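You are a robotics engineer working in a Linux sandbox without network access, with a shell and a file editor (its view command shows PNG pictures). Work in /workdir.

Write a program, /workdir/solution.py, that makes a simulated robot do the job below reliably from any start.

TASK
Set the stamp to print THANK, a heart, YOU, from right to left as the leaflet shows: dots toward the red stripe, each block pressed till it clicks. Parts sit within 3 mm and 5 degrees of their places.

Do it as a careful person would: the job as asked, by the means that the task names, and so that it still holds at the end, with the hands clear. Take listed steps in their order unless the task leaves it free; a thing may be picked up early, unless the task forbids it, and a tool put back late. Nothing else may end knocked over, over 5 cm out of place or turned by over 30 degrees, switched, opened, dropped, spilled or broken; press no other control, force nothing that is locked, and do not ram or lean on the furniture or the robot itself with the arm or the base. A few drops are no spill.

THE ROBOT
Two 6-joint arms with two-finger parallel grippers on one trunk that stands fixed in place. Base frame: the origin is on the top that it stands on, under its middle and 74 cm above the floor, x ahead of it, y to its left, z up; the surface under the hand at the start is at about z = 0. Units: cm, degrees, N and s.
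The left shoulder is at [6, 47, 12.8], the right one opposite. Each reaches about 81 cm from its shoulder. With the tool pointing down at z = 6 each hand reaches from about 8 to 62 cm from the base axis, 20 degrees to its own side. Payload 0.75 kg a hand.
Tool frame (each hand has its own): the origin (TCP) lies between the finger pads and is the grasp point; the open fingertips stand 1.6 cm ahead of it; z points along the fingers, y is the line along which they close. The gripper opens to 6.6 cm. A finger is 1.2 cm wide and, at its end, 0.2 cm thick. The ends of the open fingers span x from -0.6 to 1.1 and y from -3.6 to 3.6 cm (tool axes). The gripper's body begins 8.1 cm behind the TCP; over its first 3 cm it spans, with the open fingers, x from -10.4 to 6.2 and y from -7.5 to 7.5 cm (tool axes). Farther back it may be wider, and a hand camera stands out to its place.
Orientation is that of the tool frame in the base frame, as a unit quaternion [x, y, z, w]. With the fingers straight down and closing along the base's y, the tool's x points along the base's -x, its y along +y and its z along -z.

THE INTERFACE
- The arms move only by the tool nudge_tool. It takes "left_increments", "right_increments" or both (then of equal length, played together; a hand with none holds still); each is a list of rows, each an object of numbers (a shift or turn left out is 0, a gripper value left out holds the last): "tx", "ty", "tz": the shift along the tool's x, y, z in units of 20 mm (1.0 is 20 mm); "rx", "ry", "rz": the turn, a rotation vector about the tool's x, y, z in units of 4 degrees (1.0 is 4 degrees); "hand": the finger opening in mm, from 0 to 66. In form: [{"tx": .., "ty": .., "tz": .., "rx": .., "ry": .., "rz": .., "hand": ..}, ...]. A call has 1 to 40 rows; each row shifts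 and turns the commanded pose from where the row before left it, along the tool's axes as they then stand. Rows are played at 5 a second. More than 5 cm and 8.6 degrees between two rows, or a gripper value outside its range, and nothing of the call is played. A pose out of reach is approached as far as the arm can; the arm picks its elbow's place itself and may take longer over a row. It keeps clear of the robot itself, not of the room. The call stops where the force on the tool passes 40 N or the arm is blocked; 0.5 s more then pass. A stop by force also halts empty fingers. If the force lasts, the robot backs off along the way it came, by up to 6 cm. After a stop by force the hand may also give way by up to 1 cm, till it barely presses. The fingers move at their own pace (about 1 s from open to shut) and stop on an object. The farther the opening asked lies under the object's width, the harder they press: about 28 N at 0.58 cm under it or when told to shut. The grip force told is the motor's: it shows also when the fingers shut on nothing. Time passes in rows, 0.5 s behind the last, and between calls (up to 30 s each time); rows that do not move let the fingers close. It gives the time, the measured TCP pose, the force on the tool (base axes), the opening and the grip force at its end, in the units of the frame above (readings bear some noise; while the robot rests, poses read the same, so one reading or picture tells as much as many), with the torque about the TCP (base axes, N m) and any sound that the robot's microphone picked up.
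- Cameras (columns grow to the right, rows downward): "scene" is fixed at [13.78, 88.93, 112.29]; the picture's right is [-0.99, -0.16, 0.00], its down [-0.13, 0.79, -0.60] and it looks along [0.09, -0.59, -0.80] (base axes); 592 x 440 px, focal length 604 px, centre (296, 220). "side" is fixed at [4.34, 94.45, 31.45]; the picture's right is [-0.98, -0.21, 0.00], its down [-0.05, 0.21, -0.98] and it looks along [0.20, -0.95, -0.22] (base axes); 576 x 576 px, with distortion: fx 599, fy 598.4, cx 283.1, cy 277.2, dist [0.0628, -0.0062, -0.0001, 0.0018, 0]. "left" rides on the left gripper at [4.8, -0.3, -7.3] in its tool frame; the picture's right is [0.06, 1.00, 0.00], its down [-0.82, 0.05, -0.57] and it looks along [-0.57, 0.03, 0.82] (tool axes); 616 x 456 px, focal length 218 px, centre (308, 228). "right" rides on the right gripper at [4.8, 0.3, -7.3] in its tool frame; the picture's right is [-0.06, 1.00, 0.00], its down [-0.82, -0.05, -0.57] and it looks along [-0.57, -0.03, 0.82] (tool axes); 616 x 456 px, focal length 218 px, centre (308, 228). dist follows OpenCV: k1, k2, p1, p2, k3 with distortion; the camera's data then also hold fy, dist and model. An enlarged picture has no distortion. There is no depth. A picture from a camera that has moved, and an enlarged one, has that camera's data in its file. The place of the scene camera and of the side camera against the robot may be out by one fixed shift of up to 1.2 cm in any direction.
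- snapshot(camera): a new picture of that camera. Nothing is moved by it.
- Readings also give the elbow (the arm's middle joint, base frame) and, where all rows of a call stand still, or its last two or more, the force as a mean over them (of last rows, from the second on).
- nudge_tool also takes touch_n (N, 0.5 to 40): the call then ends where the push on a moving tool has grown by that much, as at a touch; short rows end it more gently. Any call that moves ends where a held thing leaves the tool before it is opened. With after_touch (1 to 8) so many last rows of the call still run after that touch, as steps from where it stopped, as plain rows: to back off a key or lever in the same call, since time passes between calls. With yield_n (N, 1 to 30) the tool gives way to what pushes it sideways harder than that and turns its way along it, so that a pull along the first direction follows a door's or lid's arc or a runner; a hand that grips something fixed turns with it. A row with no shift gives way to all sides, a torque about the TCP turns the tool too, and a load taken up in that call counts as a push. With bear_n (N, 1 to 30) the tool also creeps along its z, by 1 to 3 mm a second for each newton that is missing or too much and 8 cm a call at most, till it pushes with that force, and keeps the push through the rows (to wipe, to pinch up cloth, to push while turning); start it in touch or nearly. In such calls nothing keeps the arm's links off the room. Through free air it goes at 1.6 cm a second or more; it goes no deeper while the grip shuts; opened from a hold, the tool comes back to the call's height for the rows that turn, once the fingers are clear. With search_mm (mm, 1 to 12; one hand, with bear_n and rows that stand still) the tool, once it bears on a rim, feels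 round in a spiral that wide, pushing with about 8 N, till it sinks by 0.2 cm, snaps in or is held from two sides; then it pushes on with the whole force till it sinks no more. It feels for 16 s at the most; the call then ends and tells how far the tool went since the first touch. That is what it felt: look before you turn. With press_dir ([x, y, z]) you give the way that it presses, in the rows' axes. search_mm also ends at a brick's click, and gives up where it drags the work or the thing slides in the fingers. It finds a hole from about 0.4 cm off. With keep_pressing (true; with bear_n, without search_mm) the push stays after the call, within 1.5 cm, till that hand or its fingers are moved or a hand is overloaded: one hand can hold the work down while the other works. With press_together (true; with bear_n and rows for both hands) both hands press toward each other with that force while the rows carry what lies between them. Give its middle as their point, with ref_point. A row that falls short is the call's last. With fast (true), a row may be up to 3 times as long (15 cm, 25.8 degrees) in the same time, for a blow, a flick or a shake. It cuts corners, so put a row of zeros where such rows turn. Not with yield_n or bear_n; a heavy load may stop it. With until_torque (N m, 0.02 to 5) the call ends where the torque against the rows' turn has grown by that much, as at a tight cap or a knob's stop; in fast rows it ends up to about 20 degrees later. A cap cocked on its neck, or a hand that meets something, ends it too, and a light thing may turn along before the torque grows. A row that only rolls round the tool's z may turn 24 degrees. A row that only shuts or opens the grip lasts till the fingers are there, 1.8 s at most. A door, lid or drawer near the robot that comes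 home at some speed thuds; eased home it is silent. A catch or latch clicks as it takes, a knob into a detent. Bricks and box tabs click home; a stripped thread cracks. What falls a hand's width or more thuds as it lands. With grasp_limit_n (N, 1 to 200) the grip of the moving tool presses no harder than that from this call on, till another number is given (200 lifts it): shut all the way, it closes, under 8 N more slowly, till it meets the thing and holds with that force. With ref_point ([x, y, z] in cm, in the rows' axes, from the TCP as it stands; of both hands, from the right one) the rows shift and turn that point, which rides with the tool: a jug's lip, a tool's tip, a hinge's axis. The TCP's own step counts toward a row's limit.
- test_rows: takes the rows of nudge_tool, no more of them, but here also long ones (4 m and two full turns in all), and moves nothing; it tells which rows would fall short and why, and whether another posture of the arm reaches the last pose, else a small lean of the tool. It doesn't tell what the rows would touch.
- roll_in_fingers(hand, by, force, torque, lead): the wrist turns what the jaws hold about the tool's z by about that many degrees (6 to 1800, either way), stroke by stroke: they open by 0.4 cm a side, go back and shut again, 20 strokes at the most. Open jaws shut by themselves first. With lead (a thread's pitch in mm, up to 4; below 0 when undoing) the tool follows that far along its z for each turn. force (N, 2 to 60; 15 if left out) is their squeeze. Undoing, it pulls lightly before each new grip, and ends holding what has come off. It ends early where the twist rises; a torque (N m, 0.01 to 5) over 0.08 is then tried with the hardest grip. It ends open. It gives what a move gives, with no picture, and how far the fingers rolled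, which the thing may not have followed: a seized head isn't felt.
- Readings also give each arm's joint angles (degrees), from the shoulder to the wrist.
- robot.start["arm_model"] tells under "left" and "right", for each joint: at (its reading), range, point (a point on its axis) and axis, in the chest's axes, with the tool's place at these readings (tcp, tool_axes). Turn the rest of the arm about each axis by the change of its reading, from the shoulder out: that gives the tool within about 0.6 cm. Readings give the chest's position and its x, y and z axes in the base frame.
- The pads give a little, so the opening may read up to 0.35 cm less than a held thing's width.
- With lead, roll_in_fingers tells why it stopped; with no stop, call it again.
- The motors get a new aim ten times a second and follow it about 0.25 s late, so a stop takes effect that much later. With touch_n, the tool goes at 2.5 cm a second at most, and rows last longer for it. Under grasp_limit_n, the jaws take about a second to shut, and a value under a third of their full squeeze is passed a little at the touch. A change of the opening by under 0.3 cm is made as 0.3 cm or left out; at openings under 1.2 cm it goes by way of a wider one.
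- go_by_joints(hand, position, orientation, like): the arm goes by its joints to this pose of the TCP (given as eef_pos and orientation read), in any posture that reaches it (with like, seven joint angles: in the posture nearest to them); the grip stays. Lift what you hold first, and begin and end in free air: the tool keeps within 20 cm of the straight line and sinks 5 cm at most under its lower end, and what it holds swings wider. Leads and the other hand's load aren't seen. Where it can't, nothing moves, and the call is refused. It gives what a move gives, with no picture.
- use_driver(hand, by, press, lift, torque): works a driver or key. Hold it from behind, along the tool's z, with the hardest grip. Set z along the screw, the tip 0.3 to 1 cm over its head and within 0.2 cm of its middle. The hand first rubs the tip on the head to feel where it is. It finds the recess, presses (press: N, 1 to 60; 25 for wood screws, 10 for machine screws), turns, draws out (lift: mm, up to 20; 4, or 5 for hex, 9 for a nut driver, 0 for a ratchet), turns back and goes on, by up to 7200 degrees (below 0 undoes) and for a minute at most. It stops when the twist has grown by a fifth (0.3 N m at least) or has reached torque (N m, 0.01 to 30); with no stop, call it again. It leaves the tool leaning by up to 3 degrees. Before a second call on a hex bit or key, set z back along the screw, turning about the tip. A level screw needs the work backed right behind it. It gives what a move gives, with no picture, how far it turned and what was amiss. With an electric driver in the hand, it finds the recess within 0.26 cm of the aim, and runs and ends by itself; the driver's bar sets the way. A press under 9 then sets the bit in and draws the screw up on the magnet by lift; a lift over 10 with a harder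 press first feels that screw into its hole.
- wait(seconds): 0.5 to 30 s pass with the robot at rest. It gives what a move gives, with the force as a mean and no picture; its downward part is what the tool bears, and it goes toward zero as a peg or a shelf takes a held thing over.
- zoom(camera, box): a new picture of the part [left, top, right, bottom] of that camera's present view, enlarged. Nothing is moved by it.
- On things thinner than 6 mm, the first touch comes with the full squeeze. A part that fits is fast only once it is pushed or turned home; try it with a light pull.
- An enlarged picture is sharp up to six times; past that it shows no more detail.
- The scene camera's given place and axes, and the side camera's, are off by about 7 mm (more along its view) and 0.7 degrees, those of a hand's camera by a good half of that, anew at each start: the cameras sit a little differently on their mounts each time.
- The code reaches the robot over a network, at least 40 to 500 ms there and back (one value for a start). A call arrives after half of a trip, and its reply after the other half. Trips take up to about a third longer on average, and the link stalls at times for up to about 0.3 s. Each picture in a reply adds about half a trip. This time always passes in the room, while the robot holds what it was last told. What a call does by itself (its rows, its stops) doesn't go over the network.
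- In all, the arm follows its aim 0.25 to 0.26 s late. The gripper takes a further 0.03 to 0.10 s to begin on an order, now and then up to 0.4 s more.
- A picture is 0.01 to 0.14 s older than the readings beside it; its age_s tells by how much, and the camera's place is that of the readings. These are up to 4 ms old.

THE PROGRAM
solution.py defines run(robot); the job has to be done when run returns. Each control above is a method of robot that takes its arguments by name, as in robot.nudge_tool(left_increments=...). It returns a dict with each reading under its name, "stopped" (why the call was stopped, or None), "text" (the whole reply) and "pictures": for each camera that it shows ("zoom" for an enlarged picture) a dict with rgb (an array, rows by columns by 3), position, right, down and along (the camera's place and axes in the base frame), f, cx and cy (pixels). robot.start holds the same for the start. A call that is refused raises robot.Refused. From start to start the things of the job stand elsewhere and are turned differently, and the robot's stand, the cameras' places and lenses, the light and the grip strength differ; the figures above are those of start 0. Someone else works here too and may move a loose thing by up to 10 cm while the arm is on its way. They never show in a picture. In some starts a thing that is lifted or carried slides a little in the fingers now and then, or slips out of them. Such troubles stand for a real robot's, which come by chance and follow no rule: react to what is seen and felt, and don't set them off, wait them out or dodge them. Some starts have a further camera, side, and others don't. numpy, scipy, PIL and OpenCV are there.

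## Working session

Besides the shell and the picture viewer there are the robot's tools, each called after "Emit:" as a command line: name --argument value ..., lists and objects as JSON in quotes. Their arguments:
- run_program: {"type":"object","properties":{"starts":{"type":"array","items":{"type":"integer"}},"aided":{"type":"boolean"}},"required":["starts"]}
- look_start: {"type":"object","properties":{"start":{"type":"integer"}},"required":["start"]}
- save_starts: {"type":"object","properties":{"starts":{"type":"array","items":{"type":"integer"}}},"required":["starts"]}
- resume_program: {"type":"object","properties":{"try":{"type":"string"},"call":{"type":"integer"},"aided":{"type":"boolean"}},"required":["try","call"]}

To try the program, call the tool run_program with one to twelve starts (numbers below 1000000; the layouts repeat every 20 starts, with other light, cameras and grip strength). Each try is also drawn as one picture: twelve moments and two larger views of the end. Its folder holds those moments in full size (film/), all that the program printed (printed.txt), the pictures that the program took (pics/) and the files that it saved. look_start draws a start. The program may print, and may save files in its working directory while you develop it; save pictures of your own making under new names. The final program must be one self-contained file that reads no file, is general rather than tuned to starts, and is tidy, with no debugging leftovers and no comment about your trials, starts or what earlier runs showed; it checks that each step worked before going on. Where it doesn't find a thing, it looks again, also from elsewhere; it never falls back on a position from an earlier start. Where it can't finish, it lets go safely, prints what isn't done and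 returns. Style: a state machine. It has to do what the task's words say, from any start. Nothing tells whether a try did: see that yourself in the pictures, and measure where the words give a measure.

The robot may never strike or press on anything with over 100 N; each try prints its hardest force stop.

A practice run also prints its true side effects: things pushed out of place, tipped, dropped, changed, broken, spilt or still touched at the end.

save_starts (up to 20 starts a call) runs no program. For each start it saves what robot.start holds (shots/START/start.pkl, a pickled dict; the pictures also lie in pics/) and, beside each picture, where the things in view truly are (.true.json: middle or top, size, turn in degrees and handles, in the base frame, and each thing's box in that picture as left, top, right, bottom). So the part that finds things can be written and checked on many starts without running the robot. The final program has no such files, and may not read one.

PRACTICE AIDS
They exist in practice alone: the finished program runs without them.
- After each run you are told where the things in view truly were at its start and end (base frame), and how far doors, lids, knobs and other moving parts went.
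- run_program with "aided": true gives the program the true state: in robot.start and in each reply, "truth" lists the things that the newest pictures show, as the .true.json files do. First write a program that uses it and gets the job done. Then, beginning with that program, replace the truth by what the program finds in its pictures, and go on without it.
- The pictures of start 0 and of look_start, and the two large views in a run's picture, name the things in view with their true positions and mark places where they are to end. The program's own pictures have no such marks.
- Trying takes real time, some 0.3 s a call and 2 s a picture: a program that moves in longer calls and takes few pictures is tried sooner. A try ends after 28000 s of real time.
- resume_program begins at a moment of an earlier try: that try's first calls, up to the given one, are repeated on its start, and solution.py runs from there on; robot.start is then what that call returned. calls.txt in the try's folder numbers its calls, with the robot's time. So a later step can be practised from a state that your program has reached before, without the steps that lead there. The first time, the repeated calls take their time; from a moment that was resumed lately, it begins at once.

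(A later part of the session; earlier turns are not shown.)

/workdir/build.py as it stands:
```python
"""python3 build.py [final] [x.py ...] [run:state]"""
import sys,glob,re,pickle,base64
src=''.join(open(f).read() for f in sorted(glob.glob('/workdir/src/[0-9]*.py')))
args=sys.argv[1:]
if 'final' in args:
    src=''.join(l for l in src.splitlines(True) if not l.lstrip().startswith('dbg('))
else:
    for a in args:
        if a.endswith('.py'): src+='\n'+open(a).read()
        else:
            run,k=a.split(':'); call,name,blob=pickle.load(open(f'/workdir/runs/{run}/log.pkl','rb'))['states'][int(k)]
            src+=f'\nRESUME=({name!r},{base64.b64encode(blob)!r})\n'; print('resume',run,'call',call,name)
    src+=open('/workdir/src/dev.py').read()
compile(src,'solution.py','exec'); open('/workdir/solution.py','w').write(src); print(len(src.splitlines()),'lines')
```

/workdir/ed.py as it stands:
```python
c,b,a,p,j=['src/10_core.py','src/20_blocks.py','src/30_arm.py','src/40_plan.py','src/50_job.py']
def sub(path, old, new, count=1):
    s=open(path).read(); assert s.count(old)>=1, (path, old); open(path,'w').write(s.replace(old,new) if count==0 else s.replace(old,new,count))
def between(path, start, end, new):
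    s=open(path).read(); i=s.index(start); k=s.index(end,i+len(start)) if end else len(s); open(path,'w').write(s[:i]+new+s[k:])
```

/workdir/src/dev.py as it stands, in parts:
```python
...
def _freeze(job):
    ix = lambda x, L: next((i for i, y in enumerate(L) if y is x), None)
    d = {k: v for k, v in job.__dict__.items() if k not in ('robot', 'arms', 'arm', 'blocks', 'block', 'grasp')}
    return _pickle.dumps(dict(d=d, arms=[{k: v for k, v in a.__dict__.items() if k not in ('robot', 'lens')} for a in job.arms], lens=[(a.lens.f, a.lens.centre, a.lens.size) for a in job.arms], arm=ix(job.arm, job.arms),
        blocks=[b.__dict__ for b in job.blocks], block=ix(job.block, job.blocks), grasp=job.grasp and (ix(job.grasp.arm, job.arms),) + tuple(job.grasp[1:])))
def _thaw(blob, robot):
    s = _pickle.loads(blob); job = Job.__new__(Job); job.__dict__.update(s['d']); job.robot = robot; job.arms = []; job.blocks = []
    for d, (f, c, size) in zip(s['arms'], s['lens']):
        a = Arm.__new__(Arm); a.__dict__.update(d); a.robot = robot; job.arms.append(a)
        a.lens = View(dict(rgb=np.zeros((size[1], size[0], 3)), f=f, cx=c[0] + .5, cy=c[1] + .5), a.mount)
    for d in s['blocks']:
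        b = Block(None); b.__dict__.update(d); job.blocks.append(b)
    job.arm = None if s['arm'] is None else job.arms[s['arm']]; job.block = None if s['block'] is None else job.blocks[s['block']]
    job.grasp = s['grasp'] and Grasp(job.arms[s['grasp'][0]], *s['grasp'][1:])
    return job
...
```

Emit:
run_program --starts '[42,46,47,50,53,54,41,43,45,48]' --aided true

```text
start 42: the program ran to its end; ended at 349 s after 199 calls; force stops 0; side effects: none; picture: runs/015_start42/film.png
truly, at the start (base frame, cm): letter a block middle [35.7, 29.3, 1.7], turned 66.0 degrees; heart type block middle [27.5, 20.3, 2.3], turned -90.0 degrees; letter k block middle [22.1, 35.7, 1.7], turned 80.0 degrees; letter n block middle [13.1, 22.7, 1.3], turned -143.0 degrees; letter h block middle [27.5, -14.3, 2.3], turned -90.0 degrees; letter o block middle [28.6, -18.5, 1.7], turned 90.0 degrees; letter t block middle [32.4, -21.9, 1.7], turned -79.0 degrees; letter u block middle [13.4, -9.1, 0.9], turned 26.0 degrees; letter y block middle [18.8, -29.4, 1.7], turned -21.0 degrees; blue project board middle [31.5, 3.0, 0.4], turned -90.0 degrees; brown type holder middle [23.0, 3.0, 1.9], turned -90.0 degrees; letter v block middle [20.0, -19.5, 2.3], turned -90.0 degrees; letter e block middle [27.5, 25.5, 2.3], turned -90.0 degrees; letter l block middle [20.0, 25.5, 2.3], turned -90.0 degrees; stamp leaflet middle [60.9, 2.3, 13.3], turned -91.0 degrees
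truly, at the end (base frame, cm): letter a block middle [35.7, 29.3, 1.7], turned 66.0 degrees; heart type block middle [27.5, 20.3, 2.3], turned -90.0 degrees; letter k block middle [22.1, 35.7, 1.7], turned 80.0 degrees; letter n block middle [13.1, 22.7, 1.3], turned -143.0 degrees; letter h block middle [27.5, -14.3, 2.3], turned -90.0 degrees; letter o block middle [28.6, -18.5, 1.7], turned 90.0 degrees; letter t block middle [32.2, -22.0, 1.7], turned -78.0 degrees; letter u block middle [13.4, -9.1, 0.9], turned 26.0 degrees; letter y block middle [18.8, -29.4, 1.7], turned -21.0 degrees; letter v block middle [20.0, -19.5, 2.3], turned -90.0 degrees; blue project board middle [31.5, 3.0, 0.4], turned -90.0 degrees; letter e block middle [27.5, 25.5, 2.3], turned -90.0 degrees; letter l block middle [20.0, 25.5, 2.3], turned -90.0 degrees; brown type holder middle [23.0, 3.0, 1.9], turned -90.0 degrees; stamp leaflet middle [60.9, 2.3, 13.3], turned -91.0 degrees
CRASH , job.arms),) + tuple(job.grasp[1:])))
        ^^^^^^^^^^^^^^^^^^^^^^^^^^^^^^^^^^^^^^^^^^^^^^^^^^^^^^^^^^^^^^^^^^^^^^^^^^^^^^^^^^^^^^^^^^^^^^^^^^^^^^^^^^^^^^^^^^^^^^^^^^^^^^^^^^^^^^^^^^^^^^^^^^^^^
_pickle.PicklingError: Can't pickle <class '<run_path>.BadHold'>: import of module '<run_path>' failed

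real 425 cpu 62 views 62

start 46: the program ran to its end; ended at 381 s after 214 calls; force stops 0; side effects: none; picture: runs/015_start46/film.png
truly, at the start (base frame, cm): letter a block middle [25.7, 31.0, 1.7], turned -109.0 degrees; heart type block middle [22.1, 12.8, 1.7], turned 14.0 degrees; letter k block middle [18.6, 29.1, 1.7], turned -133.0 degrees; letter n block middle [16.9, 13.1, 1.7], turned 108.0 degrees; letter h block middle [24.2, -14.6, 1.7], turned -130.0 degrees; letter o block middle [27.4, -25.1, 1.7], turned 177.0 degrees; letter t block middle [22.8, -32.0, 1.7], turned 145.0 degrees; letter u block middle [7.3, -22.9, 0.9], turned -105.0 degrees; letter y block middle [15.4, -32.8, 1.7], turned -141.0 degrees; blue project board middle [26.5, -2.0, 0.4], turned -90.0 degrees; letter e block middle [22.5, 20.5, 2.3], turned -90.0 degrees; brown type holder middle [18.0, -2.0, 1.9], turned -90.0 degrees; stamp leaflet middle [57.8, -2.0, 13.3], turned -90.0 degrees; letter v block middle [15.0, -24.5, 2.3], turned -90.0 degrees; letter l block middle [15.0, 20.5, 2.3], turned -90.0 degrees
truly, at the end (base frame, cm): letter a block middle [25.7, 31.0, 1.7], turned -108.0 degrees; heart type block middle [22.1, 12.8, 1.7], turned 14.0 degrees; letter k block middle [18.6, 29.1, 1.7], turned -132.0 degrees; letter n block middle [16.9, 13.1, 1.7], turned 108.0 degrees; letter h block middle [24.2, -14.6, 1.7], turned -130.0 degrees; letter o block middle [27.4, -25.1, 1.7], turned 177.0 degrees; letter t block middle [22.5, -32.1, 1.7], turned 144.0 degrees; letter u block middle [7.3, -22.9, 0.9], turned -105.0 degrees; letter y block middle [15.4, -32.8, 1.7], turned -141.0 degrees; letter v block middle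 [15.0, -24.5, 2.3], turned -90.0 degrees; letter e block middle [22.5, 20.5, 2.3], turned -90.0 degrees; blue project board middle [26.5, -2.0, 0.4], turned -90.0 degrees; letter l block middle [15.0, 20.5, 2.3], turned -90.0 degrees; brown type holder middle [18.0, -2.0, 1.9], turned -90.0 degrees; stamp leaflet middle [57.8, -2.0, 13.3], turned -90.0 degrees
CRASH , job.arms),) + tuple(job.grasp[1:])))
        ^^^^^^^^^^^^^^^^^^^^^^^^^^^^^^^^^^^^^^^^^^^^^^^^^^^^^^^^^^^^^^^^^^^^^^^^^^^^^^^^^^^^^^^^^^^^^^^^^^^^^^^^^^^^^^^^^^^^^^^^^^^^^^^^^^^^^^^^^^^^^^^^^^^^^
_pickle.PicklingError: Can't pickle <class '<run_path>.BadHold'>: import of module '<run_path>' failed

real 497 cpu 69 views 67

start 47: the program ran to its end; ended at 316 s after 183 calls; force stops 0; side effects: none; picture: runs/015_start47/film.png
truly, at the start (base frame, cm): letter a block middle [42.1, 16.7, 1.7], turned -47.0 degrees; heart type block middle [36.7, 6.7, 1.7], turned -115.0 degrees; letter k block middle [25.2, 22.7, 1.7], turned -99.0 degrees; letter n block middle [30.4, 3.3, 1.7], turned 165.0 degrees; letter h block middle [37.0, -22.8, 1.7], turned -143.0 degrees; letter o block middle [32.5, -34.5, 2.3], turned -90.0 degrees; letter t block middle [38.2, -37.0, 1.7], turned -169.0 degrees; letter u block middle [20.3, -28.0, 1.7], turned 178.0 degrees; letter y block middle [27.9, -44.3, 1.7], turned -135.0 degrees; letter v block middle [25.0, -34.5, 2.3], turned -90.0 degrees; brown type holder middle [28.0, -12.0, 1.9], turned -90.0 degrees; blue project board middle [36.5, -12.0, 0.4], turned -90.0 degrees; teal box lid flap middle [40.0, 76.4, 0.2], turned to 0.0 degrees (shut 90.0, open 0.0); letter e block middle [32.5, 10.5, 2.3], turned -90.0 degrees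; stamp leaflet middle [64.8, -4.8, 13.3], turned -89.0 degrees
truly, at the end (base frame, cm): letter a block middle [42.1, 16.7, 1.7], turned -46.0 degrees; heart type block middle [36.7, 6.7, 1.7], turned -115.0 degrees; letter k block middle [25.2, 22.7, 1.7], turned -99.0 degrees; letter n block middle [30.4, 3.3, 1.7], turned 165.0 degrees; letter h block middle [37.0, -22.8, 1.7], turned -143.0 degrees; letter o block middle [32.5, -34.5, 2.3], turned -90.0 degrees; letter t block middle [38.1, -37.1, 1.7], turned -172.0 degrees; letter u block middle [20.3, -28.0, 1.7], turned 178.0 degrees; letter y block middle [27.9, -44.3, 1.7], turned -135.0 degrees; letter v block middle [25.0, -34.5, 2.3], turned -90.0 degrees; blue project board middle [36.5, -12.0, 0.4], turned -90.0 degrees; brown type holder middle [28.0, -12.0, 1.9], turned -90.0 degrees; stamp leaflet middle [64.8, -4.8, 13.3], turned -89.0 degrees; letter e block middle [32.5, 10.5, 2.3], turned -90.0 degrees; letter l block middle [25.0, 10.5, 2.3], turned -90.0 degrees
truly, parts that move: teal box lid flap turns from 90 (shut) to 0 (open) degrees: 0 at the start, 0 to 0 on the way, 0 at the end
CRASH , job.arms),) + tuple(job.grasp[1:])))
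        ^^^^^^^^^^^^^^^^^^^^^^^^^^^^^^^^^^^^^^^^^^^^^^^^^^^^^^^^^^^^^^^^^^^^^^^^^^^^^^^^^^^^^^^^^^^^^^^^^^^^^^^^^^^^^^^^^^^^^^^^^^^^^^^^^^^^^^^^^^^^^^^^^^^^^
_pickle.PicklingError: Can't pickle <class '<run_path>.BadHold'>: import of module '<run_path>' failed

real 418 cpu 64 views 56

start 50: the program ran to its end; ended at 340 s after 205 calls; force stops 0; side effects: none; picture: runs/015_start50/film.png
truly, at the start (base frame, cm): letter a block middle [41.7, 33.5, 1.7], turned 138.0 degrees; heart type block middle [36.6, 21.1, 1.7], turned 82.0 degrees; letter k block middle [25.5, 41.0, 0.9], turned -71.0 degrees; letter n block middle [28.4, 19.1, 1.7], turned 29.0 degrees; letter h block middle [35.0, -12.9, 1.7], turned -147.0 degrees; letter o block middle [32.1, -22.1, 1.7], turned -162.0 degrees; letter t block middle [37.7, -24.6, 1.7], turned 36.0 degrees; letter u block middle [15.8, -14.7, 0.9], turned -86.0 degrees; letter y block middle [20.2, -24.8, 1.7], turned -180.0 degrees; letter v block middle [25.0, -19.5, 2.3], turned -90.0 degrees; letter e block middle [32.5, 25.5, 2.3], turned -90.0 degrees; letter l block middle [25.0, 25.5, 2.3], turned -90.0 degrees; brown type holder middle [28.0, 3.0, 1.9], turned -90.0 degrees; blue project board middle [36.5, 3.0, 0.4], turned -90.0 degrees; stamp leaflet middle [65.2, 6.0, 13.3], turned -92.0 degrees
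truly, at the end (base frame, cm): letter a block middle [41.7, 33.5, 1.7], turned 138.0 degrees; heart type block middle [36.6, 21.1, 1.7], turned 82.0 degrees; letter k block middle [25.5, 41.0, 0.9], turned -71.0 degrees; letter n block middle [28.4, 19.1, 1.7], turned 29.0 degrees; letter h block middle [35.0, -12.9, 1.7], turned -147.0 degrees; letter o block middle [32.1, -22.1, 1.7], turned -162.0 degrees; letter t block middle [37.8, -24.9, 1.7], turned -148.0 degrees; letter u block middle [15.8, -14.7, 0.9], turned -86.0 degrees; letter y block middle [20.2, -24.8, 1.7], turned -180.0 degrees; letter v block middle [25.0, -19.5, 2.3], turned -90.0 degrees; letter e block middle [32.5, 25.5, 2.3], turned -90.0 degrees; letter l block middle [25.0, 25.5, 2.3], turned -90.0 degrees; blue project board middle [36.5, 3.0, 0.4], turned -90.0 degrees; brown type holder middle [28.0, 3.0, 1.9], turned -90.0 degrees; stamp leaflet middle [65.2, 6.0, 13.3], turned -92.0 degrees
CRASH , job.arms),) + tuple(job.grasp[1:])))
        ^^^^^^^^^^^^^^^^^^^^^^^^^^^^^^^^^^^^^^^^^^^^^^^^^^^^^^^^^^^^^^^^^^^^^^^^^^^^^^^^^^^^^^^^^^^^^^^^^^^^^^^^^^^^^^^^^^^^^^^^^^^^^^^^^^^^^^^^^^^^^^^^^^^^^
_pickle.PicklingError: Can't pickle <class '<run_path>.BadHold'>: import of module '<run_path>' failed

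real 423 cpu 69 views 65

start 53: the program ran to its end; ended at 386 s after 209 calls; force stops 0; side effects: none; picture: runs/015_start53/film.png
truly, at the start (base frame, cm): letter a block middle [32.5, 30.7, 2.3], turned -90.0 degrees; heart type block middle [37.0, 14.0, 1.7], turned 143.0 degrees; letter k block middle [20.0, 29.8, 1.7], turned 164.0 degrees; letter n block middle [20.3, 11.2, 1.7], turned -166.0 degrees; letter h block middle [37.5, -14.8, 1.7], turned 1.0 degrees; letter o block middle [33.7, -20.2, 1.7], turned 157.0 degrees; letter t block middle [39.4, -31.4, 1.7], turned 129.0 degrees; letter u block middle [27.7, -12.7, 1.7], turned 41.0 degrees; letter y block middle [24.3, -32.0, 1.7], turned -109.0 degrees; letter v block middle [25.0, -19.5, 2.3], turned -90.0 degrees; brown type holder middle [28.0, 3.0, 1.9], turned -90.0 degrees; letter e block middle [32.5, 25.5, 2.3], turned -90.0 degrees; blue project board middle [36.5, 3.0, 0.4], turned -90.0 degrees; letter l block middle [25.0, 25.5, 2.3], turned -90.0 degrees; stamp leaflet middle [67.5, 1.9, 13.3], turned -91.0 degrees
truly, at the end (base frame, cm): letter a block middle [32.5, 30.7, 2.3], turned -90.0 degrees; heart type block middle [37.0, 14.0, 1.7], turned 142.0 degrees; letter k block middle [20.0, 29.8, 1.7], turned 164.0 degrees; letter n block middle [20.3, 11.2, 1.7], turned -166.0 degrees; letter h block middle [37.5, -14.8, 1.7], turned 1.0 degrees; letter o block middle [33.7, -20.2, 1.7], turned 157.0 degrees; letter t block middle [38.7, -31.2, 1.7], turned -121.0 degrees; letter u block middle [27.7, -12.7, 1.7], turned 41.0 degrees; letter y block middle [24.3, -32.0, 1.7], turned -109.0 degrees; letter v block middle [25.0, -19.5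, 2.3], turned -90.0 degrees; letter e block middle [32.5, 25.5, 2.3], turned -90.0 degrees; letter l block middle [25.0, 25.5, 2.3], turned -90.0 degrees; blue project board middle [36.5, 3.0, 0.4], turned -90.0 degrees; brown type holder middle [28.0, 3.0, 1.9], turned -90.0 degrees; stamp leaflet middle [67.5, 1.9, 13.3], turned -91.0 degrees
CRASH , job.arms),) + tuple(job.grasp[1:])))
        ^^^^^^^^^^^^^^^^^^^^^^^^^^^^^^^^^^^^^^^^^^^^^^^^^^^^^^^^^^^^^^^^^^^^^^^^^^^^^^^^^^^^^^^^^^^^^^^^^^^^^^^^^^^^^^^^^^^^^^^^^^^^^^^^^^^^^^^^^^^^^^^^^^^^^
_pickle.PicklingError: Can't pickle <class '<run_path>.BadHold'>: import of module '<run_path>' failed

real 514 cpu 71 views 66

start 54: the program ran to its end; ended at 365 s after 192 calls; force stops 0; side effects: none; picture: runs/015_start54/film.png
truly, at the start (base frame, cm): letter a block middle [32.7, 29.8, 1.7], turned -89.0 degrees; heart type block middle [36.9, 16.7, 1.7], turned 22.0 degrees; letter k block middle [22.6, 26.1, 1.7], turned -173.0 degrees; letter n block middle [28.7, 14.4, 1.7], turned -124.0 degrees; letter h block middle [32.5, -19.3, 2.3], turned -90.0 degrees; letter o block middle [36.0, -22.9, 1.7], turned -116.0 degrees; letter t block middle [32.6, -35.1, 1.7], turned 129.0 degrees; letter u block middle [17.3, -19.3, 0.9], turned 117.0 degrees; letter y block middle [17.7, -30.2, 0.9], turned 69.0 degrees; letter e block middle [32.5, 20.5, 2.3], turned -90.0 degrees; letter l block middle [25.0, 20.5, 2.3], turned -90.0 degrees; brown type holder middle [28.0, -2.0, 1.9], turned -90.0 degrees; letter v block middle [25.0, -24.5, 2.3], turned -90.0 degrees; blue project board middle [36.5, -2.0, 0.4], turned -90.0 degrees; stamp leaflet middle [66.5, -7.7, 13.3], turned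 -93.0 degrees
truly, at the end (base frame, cm): letter a block middle [32.7, 29.8, 1.7], turned -89.0 degrees; heart type block middle [36.9, 16.7, 1.7], turned 22.0 degrees; letter k block middle [22.6, 26.1, 1.7], turned -173.0 degrees; letter n block middle [28.7, 14.4, 1.7], turned -124.0 degrees; letter h block middle [32.5, -19.3, 2.3], turned -90.0 degrees; letter o block middle [36.0, -22.9, 1.7], turned -116.0 degrees; letter t block middle [32.5, -35.3, 1.7], turned 133.0 degrees; letter u block middle [17.3, -19.3, 0.9], turned 117.0 degrees; letter y block middle [17.7, -30.2, 0.9], turned 69.0 degrees; letter v block middle [25.0, -24.5, 2.3], turned -90.0 degrees; letter e block middle [32.5, 20.5, 2.3], turned -90.0 degrees; letter l block middle [25.0, 20.5, 2.3], turned -90.0 degrees; blue project board middle [36.5, -2.0, 0.4], turned -90.0 degrees; brown type holder middle [28.0, -2.0, 1.9], turned -90.0 degrees; stamp leaflet middle [66.5, -7.7, 13.3], turned -93.0 degrees
CRASH , job.arms),) + tuple(job.grasp[1:])))
        ^^^^^^^^^^^^^^^^^^^^^^^^^^^^^^^^^^^^^^^^^^^^^^^^^^^^^^^^^^^^^^^^^^^^^^^^^^^^^^^^^^^^^^^^^^^^^^^^^^^^^^^^^^^^^^^^^^^^^^^^^^^^^^^^^^^^^^^^^^^^^^^^^^^^^
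_pickle.PicklingError: Can't pickle <class '<run_path>.BadHold'>: import of module '<run_path>' failed

real 491 cpu 75 views 60

start 41: the program ran to its end; ended at 547 s after 267 calls; force stops 0; side effects: none; picture: runs/015_start41/film.png
truly, at the start (base frame, cm): letter a block middle [22.5, 30.7, 2.3], turned -90.0 degrees; heart type block middle [22.5, 20.3, 2.3], turned -90.0 degrees; letter k block middle [5.1, 31.3, 0.9], turned -156.0 degrees; letter n block middle [8.0, 20.1, 0.9], turned -158.0 degrees; letter h block middle [25.3, -9.6, 1.7], turned 43.0 degrees; letter o block middle [24.7, -21.2, 1.7], turned -179.0 degrees; letter t block middle [22.8, -30.2, 1.7], turned 115.0 degrees; letter u block middle [6.9, -11.3, 0.9], turned -175.0 degrees; letter y block middle [9.4, -23.2, 1.5], turned -180.0 degrees; blue project board middle [26.5, 3.0, 0.4], turned -90.0 degrees; letter e block middle [22.5, 25.5, 2.3], turned -90.0 degrees; stamp leaflet middle [55.8, -1.0, 13.3], turned -93.0 degrees; brown type holder middle [18.0, 3.0, 1.9], turned -90.0 degrees; letter v block middle [15.0, -19.5, 2.3], turned -90.0 degrees; letter l block middle [15.0, 25.5, 2.3], turned -90.0 degrees
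truly, at the end (base frame, cm): letter a block middle [22.5, 30.7, 2.3], turned -90.0 degrees; heart type block middle [22.5, 20.3, 2.3], turned -90.0 degrees; letter k block middle [5.1, 31.3, 0.9], turned -156.0 degrees; letter n block middle [8.0, 20.1, 0.9], turned -158.0 degrees; letter h block middle [25.3, -9.6, 1.7], turned 43.0 degrees; letter o block middle [24.7, -21.2, 1.7], turned -179.0 degrees; letter t block middle [23.1, -30.2, 1.7], turned 127.0 degrees; letter u block middle [6.9, -11.3, 0.9], turned -175.0 degrees; letter y block middle [4.4, -19.9, 0.9], turned -47.0 degrees; letter v block middle [15.0, -19.5, 2.3], turned -90.0 degrees; letter e block middle [22.5, 25.5, 2.3], turned -90.0 degrees; letter l block middle [15.0, 25.5, 2.3], turned -90.0 degrees; blue project board middle [26.5, 3.0, 0.4], turned -90.0 degrees; brown type holder middle [18.0, 3.0, 1.9], turned -90.0 degrees; stamp leaflet middle [55.8, -1.0, 13.3], turned -93.0 degrees
CRASH , job.arms),) + tuple(job.grasp[1:])))
        ^^^^^^^^^^^^^^^^^^^^^^^^^^^^^^^^^^^^^^^^^^^^^^^^^^^^^^^^^^^^^^^^^^^^^^^^^^^^^^^^^^^^^^^^^^^^^^^^^^^^^^^^^^^^^^^^^^^^^^^^^^^^^^^^^^^^^^^^^^^^^^^^^^^^^
_pickle.PicklingError: Can't pickle <class '<run_path>.BadHold'>: import of module '<run_path>' failed

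real 655 cpu 106 views 82

start 43: the program ran to its end; ended at 324 s after 192 calls; force stops 0; side effects: none; picture: runs/015_start43/film.png
truly, at the start (base frame, cm): letter a block middle [22.5, 25.7, 2.3], turned -90.0 degrees; heart type block middle [22.5, 15.3, 2.3], turned -90.0 degrees; letter k block middle [5.0, 24.4, 0.9], turned -180.0 degrees; letter n block middle [6.0, 8.0, 0.9], turned -158.0 degrees; letter h block middle [26.5, -14.3, 1.7], turned -10.0 degrees; letter o block middle [26.9, -26.7, 1.7], turned 12.0 degrees; letter t block middle [29.1, -32.9, 1.7], turned 91.0 degrees; letter u block middle [17.6, -20.2, 1.7], turned -58.0 degrees; letter y block middle [10.6, -29.0, 1.7], turned -176.0 degrees; blue project board middle [26.5, -2.0, 0.4], turned -90.0 degrees; letter e block middle [22.5, 20.5, 2.3], turned -90.0 degrees; letter v block middle [15.0, -24.5, 2.3], turned -90.0 degrees; brown type holder middle [18.0, -2.0, 1.9], turned -90.0 degrees; stamp leaflet middle [56.7, -3.9, 13.3], turned -94.0 degrees; letter l block middle [15.0, 20.5, 2.3], turned -90.0 degrees
truly, at the end (base frame, cm): letter a block middle [22.5, 25.7, 2.3], turned -90.0 degrees; heart type block middle [22.5, 15.3, 2.3], turned -90.0 degrees; letter k block middle [5.0, 24.4, 0.9], turned -180.0 degrees; letter n block middle [6.0, 8.0, 0.9], turned -158.0 degrees; letter h block middle [26.5, -14.3, 1.7], turned -10.0 degrees; letter o block middle [26.9, -26.7, 1.7], turned 12.0 degrees; letter t block middle [28.8, -32.8, 1.7], turned 141.0 degrees; letter u block middle [17.6, -20.2, 1.7], turned -58.0 degrees; letter y block middle [10.6, -29.0, 1.7], turned -176.0 degrees; letter v block middle [15.0, -24.5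, 2.3], turned -90.0 degrees; letter e block middle [22.5, 20.5, 2.3], turned -90.0 degrees; blue project board middle [26.5, -2.0, 0.4], turned -90.0 degrees; letter l block middle [15.0, 20.5, 2.3], turned -90.0 degrees; brown type holder middle [18.0, -2.0, 1.9], turned -90.0 degrees; stamp leaflet middle [56.7, -3.9, 13.3], turned -94.0 degrees
CRASH , job.arms),) + tuple(job.grasp[1:])))
        ^^^^^^^^^^^^^^^^^^^^^^^^^^^^^^^^^^^^^^^^^^^^^^^^^^^^^^^^^^^^^^^^^^^^^^^^^^^^^^^^^^^^^^^^^^^^^^^^^^^^^^^^^^^^^^^^^^^^^^^^^^^^^^^^^^^^^^^^^^^^^^^^^^^^^
_pickle.PicklingError: Can't pickle <class '<run_path>.BadHold'>: import of module '<run_path>' failed

real 406 cpu 59 views 60

start 45: the program ran to its end; ended at 328 s after 197 calls; force stops 0; side effects: none; picture: runs/015_start45/film.png
truly, at the start (base frame, cm): letter a block middle [32.5, 25.7, 2.3], turned -90.0 degrees; heart type block middle [32.5, 15.3, 2.3], turned -90.0 degrees; letter k block middle [15.3, 27.6, 0.9], turned -93.0 degrees; letter n block middle [17.4, 6.3, 0.9], turned 87.0 degrees; letter h block middle [37.5, -16.1, 1.7], turned -168.0 degrees; letter o block middle [35.5, -23.5, 1.7], turned 120.0 degrees; letter t block middle [32.3, -35.2, 1.7], turned -71.0 degrees; letter u block middle [28.0, -20.1, 1.7], turned 68.0 degrees; letter y block middle [27.5, -28.3, 1.7], turned 164.0 degrees; letter e block middle [32.5, 20.5, 2.3], turned -90.0 degrees; brown type holder middle [28.0, -2.0, 1.9], turned -90.0 degrees; blue project board middle [36.5, -2.0, 0.4], turned -90.0 degrees; letter l block middle [25.0, 20.5, 2.3], turned -90.0 degrees; letter v block middle [25.0, -24.5, 2.3], turned -90.0 degrees; stamp leaflet middle [66.4, -2.7, 13.3], turned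 -86.0 degrees
truly, at the end (base frame, cm): letter a block middle [32.5, 25.7, 2.3], turned -90.0 degrees; heart type block middle [32.5, 15.3, 2.3], turned -90.0 degrees; letter k block middle [15.3, 27.6, 0.9], turned -93.0 degrees; letter n block middle [17.4, 6.3, 0.9], turned 87.0 degrees; letter h block middle [37.5, -16.1, 1.7], turned -169.0 degrees; letter o block middle [35.5, -23.5, 1.7], turned 119.0 degrees; letter t block middle [32.2, -35.3, 1.7], turned 109.0 degrees; letter u block middle [28.0, -20.1, 1.7], turned 68.0 degrees; letter y block middle [27.5, -28.3, 1.7], turned 163.0 degrees; letter v block middle [25.0, -24.5, 2.3], turned -90.0 degrees; letter e block middle [32.5, 20.5, 2.3], turned -90.0 degrees; letter l block middle [25.0, 20.5, 2.3], turned -90.0 degrees; blue project board middle [36.5, -2.0, 0.4], turned -90.0 degrees; brown type holder middle [28.0, -2.0, 1.9], turned -90.0 degrees; stamp leaflet middle [66.4, -2.7, 13.3], turned -86.0 degrees
CRASH , job.arms),) + tuple(job.grasp[1:])))
        ^^^^^^^^^^^^^^^^^^^^^^^^^^^^^^^^^^^^^^^^^^^^^^^^^^^^^^^^^^^^^^^^^^^^^^^^^^^^^^^^^^^^^^^^^^^^^^^^^^^^^^^^^^^^^^^^^^^^^^^^^^^^^^^^^^^^^^^^^^^^^^^^^^^^^
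_pickle.PicklingError: Can't pickle <class '<run_path>.BadHold'>: import of module '<run_path>' failed

real 393 cpu 60 views 61

start 48: the program ran to its end; ended at 382 s after 207 calls; force stops 0; side effects: none; picture: runs/015_start48/film.png
truly, at the start (base frame, cm): letter a block middle [29.6, 22.7, 1.7], turned 83.0 degrees; heart type block middle [31.7, 10.4, 1.7], turned 77.0 degrees; letter k block middle [17.0, 26.3, 1.7], turned 166.0 degrees; letter n block middle [13.3, 12.1, 1.3], turned -154.0 degrees; letter h block middle [31.6, -22.1, 1.7], turned 59.0 degrees; letter o block middle [29.2, -29.2, 1.7], turned -14.0 degrees; letter t block middle [31.3, -33.6, 1.7], turned 75.0 degrees; letter u block middle [12.9, -17.6, 1.2], turned -167.0 degrees; letter y block middle [23.8, -35.7, 1.7], turned 17.0 degrees; letter e block middle [27.5, 15.5, 2.3], turned -90.0 degrees; brown type holder middle [23.0, -7.0, 1.9], turned -90.0 degrees; letter l block middle [20.0, 15.5, 2.3], turned -90.0 degrees; blue project board middle [31.5, -7.0, 0.4], turned -90.0 degrees; letter v block middle [20.0, -29.5, 2.3], turned -90.0 degrees; stamp leaflet middle [60.6, -2.4, 13.3], turned -90.0 degrees
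truly, at the end (base frame, cm): letter a block middle [29.6, 22.7, 1.7], turned 83.0 degrees; heart type block middle [31.7, 10.4, 1.7], turned 77.0 degrees; letter k block middle [17.0, 26.3, 1.7], turned 166.0 degrees; letter n block middle [13.3, 12.1, 1.3], turned -154.0 degrees; letter h block middle [31.6, -22.1, 1.7], turned 59.0 degrees; letter o block middle [29.2, -29.2, 1.7], turned -14.0 degrees; letter t block middle [31.2, -33.7, 1.7], turned 78.0 degrees; letter u block middle [12.9, -17.6, 1.2], turned -167.0 degrees; letter y block middle [23.8, -35.7, 1.7], turned 17.0 degrees; letter v block middle [20.0, -29.5, 2.3], turned -90.0 degrees; blue project board middle [31.5, -7.0, 0.4], turned -90.0 degrees; letter e block middle [27.5, 15.5, 2.3], turned -90.0 degrees; letter l block middle [20.0, 15.5, 2.3], turned -90.0 degrees; brown type holder middle [23.0, -7.0, 1.9], turned -90.0 degrees; stamp leaflet middle [60.6, -2.4, 13.3], turned -90.0 degrees
CRASH , job.arms),) + tuple(job.grasp[1:])))
        ^^^^^^^^^^^^^^^^^^^^^^^^^^^^^^^^^^^^^^^^^^^^^^^^^^^^^^^^^^^^^^^^^^^^^^^^^^^^^^^^^^^^^^^^^^^^^^^^^^^^^^^^^^^^^^^^^^^^^^^^^^^^^^^^^^^^^^^^^^^^^^^^^^^^^
_pickle.PicklingError: Can't pickle <class '<run_path>.BadHold'>: import of module '<run_path>' failed

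real 494 cpu 67 views 65
```

```bash
cd /workdir && python3 - <<'E'
from ed import *
sub('src/dev.py',"""'blocks', 'block', 'grasp')}
""","""'blocks', 'block', 'grasp')}
    d['trouble'] = job.trouble and (type(job.trouble).__name__, str(job.trouble))
""")
sub('src/dev.py',"""    for d, (f, c, size) in zip""","""    job.trouble = job.trouble and globals().get(job.trouble[0], Setback)(job.trouble[1])
    for d, (f, c, size) in zip""")
E
python3 build.py inject.py; rm -rf runs/015_*; python3 -m pyflakes solution.py 2>&1 | head
```

```text
1994 lines
python3.13: No module named pyflakes
```

Emit:
run_program --starts '[42,46,47,50,53,54,41,43]' --aided true

```text
start 42: the program ran to its end; ended at 1993 s after 1404 calls; force stops 0; side effects: none; picture: runs/016_start42/film.png
truly, at the start (base frame, cm): letter a block middle [35.7, 29.3, 1.7], turned 66.0 degrees; heart type block middle [27.5, 20.3, 2.3], turned -90.0 degrees; letter k block middle [22.1, 35.7, 1.7], turned 80.0 degrees; letter n block middle [13.1, 22.7, 1.3], turned -143.0 degrees; letter h block middle [27.5, -14.3, 2.3], turned -90.0 degrees; letter o block middle [28.6, -18.5, 1.7], turned 90.0 degrees; letter t block middle [32.4, -21.9, 1.7], turned -79.0 degrees; letter u block middle [13.4, -9.1, 0.9], turned 26.0 degrees; letter y block middle [18.8, -29.4, 1.7], turned -21.0 degrees; blue project board middle [31.5, 3.0, 0.4], turned -90.0 degrees; brown type holder middle [23.0, 3.0, 1.9], turned -90.0 degrees; letter v block middle [20.0, -19.5, 2.3], turned -90.0 degrees; letter e block middle [27.5, 25.5, 2.3], turned -90.0 degrees; letter l block middle [20.0, 25.5, 2.3], turned -90.0 degrees; stamp leaflet middle [60.9, 2.3, 13.3], turned -91.0 degrees
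truly, at the end (base frame, cm): letter a block middle [23.2, -1.4, 3.5], turned -90.0 degrees; heart type block middle [23.2, 5.2, 3.5], turned -90.0 degrees; letter k block middle [23.2, 3.0, 3.5], turned -90.0 degrees; letter n block middle [23.2, 0.8, 3.5], turned -90.0 degrees; letter h block middle [23.2, -3.6, 3.5], turned -90.0 degrees; letter o block middle [23.2, 9.6, 3.5], turned -90.0 degrees; letter t block middle [23.2, -5.8, 3.5], turned -90.0 degrees; letter u block middle [23.2, 11.8, 3.5], turned -90.0 degrees; letter y block middle [23.2, 7.4, 3.5], turned -90.0 degrees; letter e block middle [27.5, 25.5, 2.3], turned -90.0 degrees; letter l block middle [20.0, 25.5, 2.3], turned -90.0 degrees; letter v block middle [20.0, -19.5, 2.3], turned -90.0 degrees
real 1770 cpu 200 views 356 All nine blocks are set, and each has clicked.

start 46: the program ran to its end; ended at 733 s after 466 calls; force stops 0; side effects: none; picture: runs/016_start46/film.png
truly, at the start (base frame, cm): letter a block middle [25.7, 31.0, 1.7], turned -109.0 degrees; heart type block middle [22.1, 12.8, 1.7], turned 14.0 degrees; letter k block middle [18.6, 29.1, 1.7], turned -133.0 degrees; letter n block middle [16.9, 13.1, 1.7], turned 108.0 degrees; letter h block middle [24.2, -14.6, 1.7], turned -130.0 degrees; letter o block middle [27.4, -25.1, 1.7], turned 177.0 degrees; letter t block middle [22.8, -32.0, 1.7], turned 145.0 degrees; letter u block middle [7.3, -22.9, 0.9], turned -105.0 degrees; letter y block middle [15.4, -32.8, 1.7], turned -141.0 degrees; blue project board middle [26.5, -2.0, 0.4], turned -90.0 degrees; letter e block middle [22.5, 20.5, 2.3], turned -90.0 degrees; brown type holder middle [18.0, -2.0, 1.9], turned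 -90.0 degrees; stamp leaflet middle [57.8, -2.0, 13.3], turned -90.0 degrees; letter v block middle [15.0, -24.5, 2.3], turned -90.0 degrees; letter l block middle [15.0, 20.5, 2.3], turned -90.0 degrees
truly, at the end (base frame, cm): letter a block middle [25.7, 31.0, 1.7], turned -109.0 degrees; heart type block middle [22.1, 12.8, 1.7], turned 14.0 degrees; letter k block middle [18.6, 29.1, 1.7], turned -133.0 degrees; letter n block middle [16.9, 13.1, 1.7], turned 108.0 degrees; letter h block middle [18.3, -8.6, 3.8], turned -90.0 degrees; letter o block middle [27.4, -25.1, 1.7], turned 177.0 degrees; letter t block middle [18.0, -10.8, 3.5], turned -90.0 degrees; letter u block middle [7.3, -22.9, 0.9], turned -105.0 degrees; letter y block middle [15.4, -32.8, 1.7], turned -141.0 degrees; letter e block middle [22.5, 20.5, 2.3], turned -90.0 degrees; letter v block middle [15.0, -24.5, 2.3], turned -90.0 degrees; letter l block middle [15.0, 20.5, 2.3], turned -90.0 degrees
real 735 cpu 141 views 132 Not done: not set: H, A, N, K, heart, Y, O, U (no way to take the block was found)

start 47: the program ran to its end; ended at 2183 s after 1498 calls; force stops 0; side effects: none; picture: runs/016_start47/film.png
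truly, at the start (base frame, cm): letter a block middle [42.1, 16.7, 1.7], turned -47.0 degrees; heart type block middle [36.7, 6.7, 1.7], turned -115.0 degrees; letter k block middle [25.2, 22.7, 1.7], turned -99.0 degrees; letter n block middle [30.4, 3.3, 1.7], turned 165.0 degrees; letter h block middle [37.0, -22.8, 1.7], turned -143.0 degrees; letter o block middle [32.5, -34.5, 2.3], turned -90.0 degrees; letter t block middle [38.2, -37.0, 1.7], turned -169.0 degrees; letter u block middle [20.3, -28.0, 1.7], turned 178.0 degrees; letter y block middle [27.9, -44.3, 1.7], turned -135.0 degrees; letter v block middle [25.0, -34.5, 2.3], turned -90.0 degrees; brown type holder middle [28.0, -12.0, 1.9], turned -90.0 degrees; blue project board middle [36.5, -12.0, 0.4], turned -90.0 degrees; teal box lid flap middle [40.0, 76.4, 0.2], turned to 0.0 degrees (shut 90.0, open 0.0); letter e block middle [32.5, 10.5, 2.3], turned -90.0 degrees; stamp leaflet middle [64.8, -4.8, 13.3], turned -89.0 degrees
truly, at the end (base frame, cm): letter a block middle [28.1, -16.4, 3.5], turned -90.0 degrees; heart type block middle [28.1, -9.8, 3.5], turned -90.0 degrees; letter k block middle [28.1, -12.0, 3.5], turned -90.0 degrees; letter n block middle [28.1, -14.2, 3.5], turned -90.0 degrees; letter h block middle [28.1, -18.6, 3.5], turned -90.0 degrees; letter o block middle [28.1, -5.4, 3.5], turned -90.0 degrees; letter t block middle [28.1, -20.8, 3.5], turned -90.0 degrees; letter u block middle [28.1, -3.2, 3.5], turned -90.0 degrees; letter y block middle [28.1, -7.6, 3.5], turned -90.0 degrees; letter v block middle [25.0, -34.5, 2.3], turned -90.0 degrees; brown type holder middle [28.1, -12.0, 1.9], turned -90.0 degrees; letter e block middle [32.5, 10.5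, 2.3], turned -90.0 degrees; letter l block middle [25.0, 10.5, 2.3], turned -90.0 degrees; blue project board middle [36.5, -12.0, 0.4], turned -90.0 degrees
truly, parts that move: teal box lid flap turns from 90 (shut) to 0 (open) degrees: 0 at the start, 0 to 0 on the way, 0 at the end
real 1931 cpu 235 views 383 All nine blocks are set, and each has clicked.

start 50: the program ran to its end; ended at 2028 s after 1503 calls; force stops 0; side effects: none; picture: runs/016_start50/film.png
truly, at the start (base frame, cm): letter a block middle [41.7, 33.5, 1.7], turned 138.0 degrees; heart type block middle [36.6, 21.1, 1.7], turned 82.0 degrees; letter k block middle [25.5, 41.0, 0.9], turned -71.0 degrees; letter n block middle [28.4, 19.1, 1.7], turned 29.0 degrees; letter h block middle [35.0, -12.9, 1.7], turned -147.0 degrees; letter o block middle [32.1, -22.1, 1.7], turned -162.0 degrees; letter t block middle [37.7, -24.6, 1.7], turned 36.0 degrees; letter u block middle [15.8, -14.7, 0.9], turned -86.0 degrees; letter y block middle [20.2, -24.8, 1.7], turned -180.0 degrees; letter v block middle [25.0, -19.5, 2.3], turned -90.0 degrees; letter e block middle [32.5, 25.5, 2.3], turned -90.0 degrees; letter l block middle [25.0, 25.5, 2.3], turned -90.0 degrees; brown type holder middle [28.0, 3.0, 1.9], turned -90.0 degrees; blue project board middle [36.5, 3.0, 0.4], turned -90.0 degrees; stamp leaflet middle [65.2, 6.0, 13.3], turned -92.0 degrees
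truly, at the end (base frame, cm): letter a block middle [28.2, -1.6, 3.5], turned -90.0 degrees; heart type block middle [28.2, 5.0, 3.5], turned -90.0 degrees; letter k block middle [28.2, 2.8, 3.5], turned -90.0 degrees; letter n block middle [28.2, 0.6, 3.5], turned -90.0 degrees; letter h block middle [28.2, -3.8, 3.5], turned -90.0 degrees; letter o block middle [28.3, 9.4, 3.5], turned -90.0 degrees; letter t block middle [28.2, -6.0, 3.5], turned -90.0 degrees; letter u block middle [28.3, 11.6, 3.5], turned -90.0 degrees; letter y block middle [28.3, 7.2, 3.5], turned -90.0 degrees; letter e block middle [32.5, 25.5, 2.3], turned -90.0 degrees; letter l block middle [25.0, 25.5, 2.3], turned -90.0 degrees; letter v block middle [25.0, -19.5, 2.3], turned -90.0 degrees
truly, parts that move: teal box lid flap turns from 90 (shut) to 0 (open) degrees: 0 at the start, 0 to 0 on the way, 0 at the end
real 1901 cpu 254 views 378 All nine blocks are set, and each has clicked.

start 53: the program ran to its end; ended at 2538 s after 1545 calls; force stops 0; side effects: none; picture: runs/016_start53/film.png
truly, at the start (base frame, cm): letter a block middle [32.5, 30.7, 2.3], turned -90.0 degrees; heart type block middle [37.0, 14.0, 1.7], turned 143.0 degrees; letter k block middle [20.0, 29.8, 1.7], turned 164.0 degrees; letter n block middle [20.3, 11.2, 1.7], turned -166.0 degrees; letter h block middle [37.5, -14.8, 1.7], turned 1.0 degrees; letter o block middle [33.7, -20.2, 1.7], turned 157.0 degrees; letter t block middle [39.4, -31.4, 1.7], turned 129.0 degrees; letter u block middle [27.7, -12.7, 1.7], turned 41.0 degrees; letter y block middle [24.3, -32.0, 1.7], turned -109.0 degrees; letter v block middle [25.0, -19.5, 2.3], turned -90.0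 degrees; brown type holder middle [28.0, 3.0, 1.9], turned -90.0 degrees; letter e block middle [32.5, 25.5, 2.3], turned -90.0 degrees; blue project board middle [36.5, 3.0, 0.4], turned -90.0 degrees; letter l block middle [25.0, 25.5, 2.3], turned -90.0 degrees; stamp leaflet middle [67.5, 1.9, 13.3], turned -91.0 degrees
truly, at the end (base frame, cm): letter a block middle [28.2, -1.2, 3.5], turned -90.0 degrees; heart type block middle [28.2, 5.4, 3.5], turned -90.0 degrees; letter k block middle [28.2, 3.2, 3.5], turned -90.0 degrees; letter n block middle [28.2, 1.0, 3.5], turned -90.0 degrees; letter h block middle [28.2, -3.4, 3.5], turned -90.0 degrees; letter o block middle [28.2, 9.8, 3.5], turned -90.0 degrees; letter t block middle [28.2, -5.6, 3.5], turned -90.0 degrees; letter u block middle [28.2, 12.0, 3.5], turned -90.0 degrees; letter y block middle [28.2, 7.6, 3.5], turned -90.0 degrees; letter e block middle [32.5, 25.5, 2.3], turned -90.0 degrees; letter l block middle [25.0, 25.5, 2.3], turned -90.0 degrees; letter v block middle [25.0, -19.5, 2.3], turned -90.0 degrees; brown type holder middle [28.2, 3.2, 1.9], turned -90.0 degrees
real 2183 cpu 302 views 401 All nine blocks are set, and each has clicked.

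start 54: the program ran to its end; ended at 2113 s after 1283 calls; force stops 0; side effects: none; picture: runs/016_start54/film.png
truly, at the start (base frame, cm): letter a block middle [32.7, 29.8, 1.7], turned -89.0 degrees; heart type block middle [36.9, 16.7, 1.7], turned 22.0 degrees; letter k block middle [22.6, 26.1, 1.7], turned -173.0 degrees; letter n block middle [28.7, 14.4, 1.7], turned -124.0 degrees; letter h block middle [32.5, -19.3, 2.3], turned -90.0 degrees; letter o block middle [36.0, -22.9, 1.7], turned -116.0 degrees; letter t block middle [32.6, -35.1, 1.7], turned 129.0 degrees; letter u block middle [17.3, -19.3, 0.9], turned 117.0 degrees; letter y block middle [17.7, -30.2, 0.9], turned 69.0 degrees; letter e block middle [32.5, 20.5, 2.3], turned -90.0 degrees; letter l block middle [25.0, 20.5, 2.3], turned -90.0 degrees; brown type holder middle [28.0, -2.0, 1.9], turned -90.0 degrees; letter v block middle [25.0, -24.5, 2.3], turned -90.0 degrees; blue project board middle [36.5, -2.0, 0.4], turned -90.0 degrees; stamp leaflet middle [66.5, -7.7, 13.3], turned -93.0 degrees
truly, at the end (base frame, cm): letter a block middle [28.3, -6.5, 3.5], turned -90.0 degrees; heart type block middle [28.3, 0.1, 3.5], turned -90.0 degrees; letter k block middle [28.3, -2.1, 3.5], turned -90.0 degrees; letter n block middle [28.3, -4.3, 3.5], turned -90.0 degrees; letter h block middle [28.4, -8.7, 3.5], turned -89.0 degrees; letter o block middle [28.3, 4.5, 3.5], turned -90.0 degrees; letter t block middle [28.4, -10.9, 3.5], turned -90.0 degrees; letter u block middle [28.3, 6.7, 3.5], turned -90.0 degrees; letter y block middle [28.3, 2.3, 3.5], turned -90.0 degrees; letter v block middle [25.0, -24.5, 2.3], turned -90.0 degrees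; letter e block middle [32.5, 20.5, 2.3], turned -90.0 degrees; letter l block middle [25.0, 20.5, 2.3], turned -90.0 degrees
real 1886 cpu 204 views 316 All nine blocks are set, and each has clicked.

start 41: the program ran to its end; ended at 2312 s after 1443 calls; force stops 0; side effects: none; picture: runs/016_start41/film.png
truly, at the start (base frame, cm): letter a block middle [22.5, 30.7, 2.3], turned -90.0 degrees; heart type block middle [22.5, 20.3, 2.3], turned -90.0 degrees; letter k block middle [5.1, 31.3, 0.9], turned -156.0 degrees; letter n block middle [8.0, 20.1, 0.9], turned -158.0 degrees; letter h block middle [25.3, -9.6, 1.7], turned 43.0 degrees; letter o block middle [24.7, -21.2, 1.7], turned -179.0 degrees; letter t block middle [22.8, -30.2, 1.7], turned 115.0 degrees; letter u block middle [6.9, -11.3, 0.9], turned -175.0 degrees; letter y block middle [9.4, -23.2, 1.5], turned -180.0 degrees; blue project board middle [26.5, 3.0, 0.4], turned -90.0 degrees; letter e block middle [22.5, 25.5, 2.3], turned -90.0 degrees; stamp leaflet middle [55.8, -1.0, 13.3], turned -93.0 degrees; brown type holder middle [18.0, 3.0, 1.9], turned -90.0 degrees; letter v block middle [15.0, -19.5, 2.3], turned -90.0 degrees; letter l block middle [15.0, 25.5, 2.3], turned -90.0 degrees
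truly, at the end (base frame, cm): letter a block middle [18.1, -1.6, 3.5], turned -90.0 degrees; heart type block middle [18.1, 5.0, 3.5], turned -90.0 degrees; letter k block middle [18.1, 2.8, 3.5], turned -90.0 degrees; letter n block middle [18.1, 0.6, 3.5], turned -90.0 degrees; letter h block middle [18.1, -3.8, 3.5], turned -90.0 degrees; letter o block middle [18.1, 9.4, 3.5], turned -90.0 degrees; letter t block middle [18.1, -6.0, 3.5], turned -90.0 degrees; letter u block middle [18.1, 11.6, 3.5], turned -90.0 degrees; letter y block middle [18.1, 7.2, 3.5], turned -90.0 degrees; letter e block middle [22.5, 25.5, 2.3], turned -90.0 degrees; letter l block middle [15.0, 25.5, 2.3], turned -90.0 degrees; letter v block middle [15.0, -19.5, 2.3], turned -90.0 degrees
real 2060 cpu 268 views 367 All nine blocks are set, and each has clicked.

start 43: the program ran to its end; ended at 2212 s after 1520 calls; force stops 0; side effects: none; picture: runs/016_start43/film.png
truly, at the start (base frame, cm): letter a block middle [22.5, 25.7, 2.3], turned -90.0 degrees; heart type block middle [22.5, 15.3, 2.3], turned -90.0 degrees; letter k block middle [5.0, 24.4, 0.9], turned -180.0 degrees; letter n block middle [6.0, 8.0, 0.9], turned -158.0 degrees; letter h block middle [26.5, -14.3, 1.7], turned -10.0 degrees; letter o block middle [26.9, -26.7, 1.7], turned 12.0 degrees; letter t block middle [29.1, -32.9, 1.7], turned 91.0 degrees; letter u block middle [17.6, -20.2, 1.7], turned -58.0 degrees; letter y block middle [10.6, -29.0, 1.7], turned -176.0 degrees; blue project board middle [26.5, -2.0, 0.4], turned -90.0 degrees; letter e block middle [22.5, 20.5, 2.3], turned -90.0 degrees; letter v block middle [15.0, -24.5, 2.3], turned -90.0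 degrees; brown type holder middle [18.0, -2.0, 1.9], turned -90.0 degrees; stamp leaflet middle [56.7, -3.9, 13.3], turned -94.0 degrees; letter l block middle [15.0, 20.5, 2.3], turned -90.0 degrees
truly, at the end (base frame, cm): letter a block middle [18.1, -6.5, 3.5], turned -90.0 degrees; heart type block middle [18.1, 0.1, 3.5], turned -90.0 degrees; letter k block middle [18.1, -2.1, 3.5], turned -90.0 degrees; letter n block middle [18.1, -4.3, 3.5], turned -90.0 degrees; letter h block middle [18.1, -8.7, 3.5], turned -90.0 degrees; letter o block middle [18.1, 4.5, 3.5], turned -90.0 degrees; letter t block middle [18.1, -10.9, 3.5], turned -90.0 degrees; letter u block middle [18.1, 6.7, 3.5], turned -90.0 degrees; letter y block middle [18.1, 2.3, 3.5], turned -90.0 degrees; letter e block middle [22.5, 20.5, 2.3], turned -90.0 degrees; letter v block middle [15.0, -24.5, 2.3], turned -90.0 degrees; letter l block middle [15.0, 20.5, 2.3], turned -90.0 degrees
real 2007 cpu 273 views 389 All nine blocks are set, and each has clicked.
```

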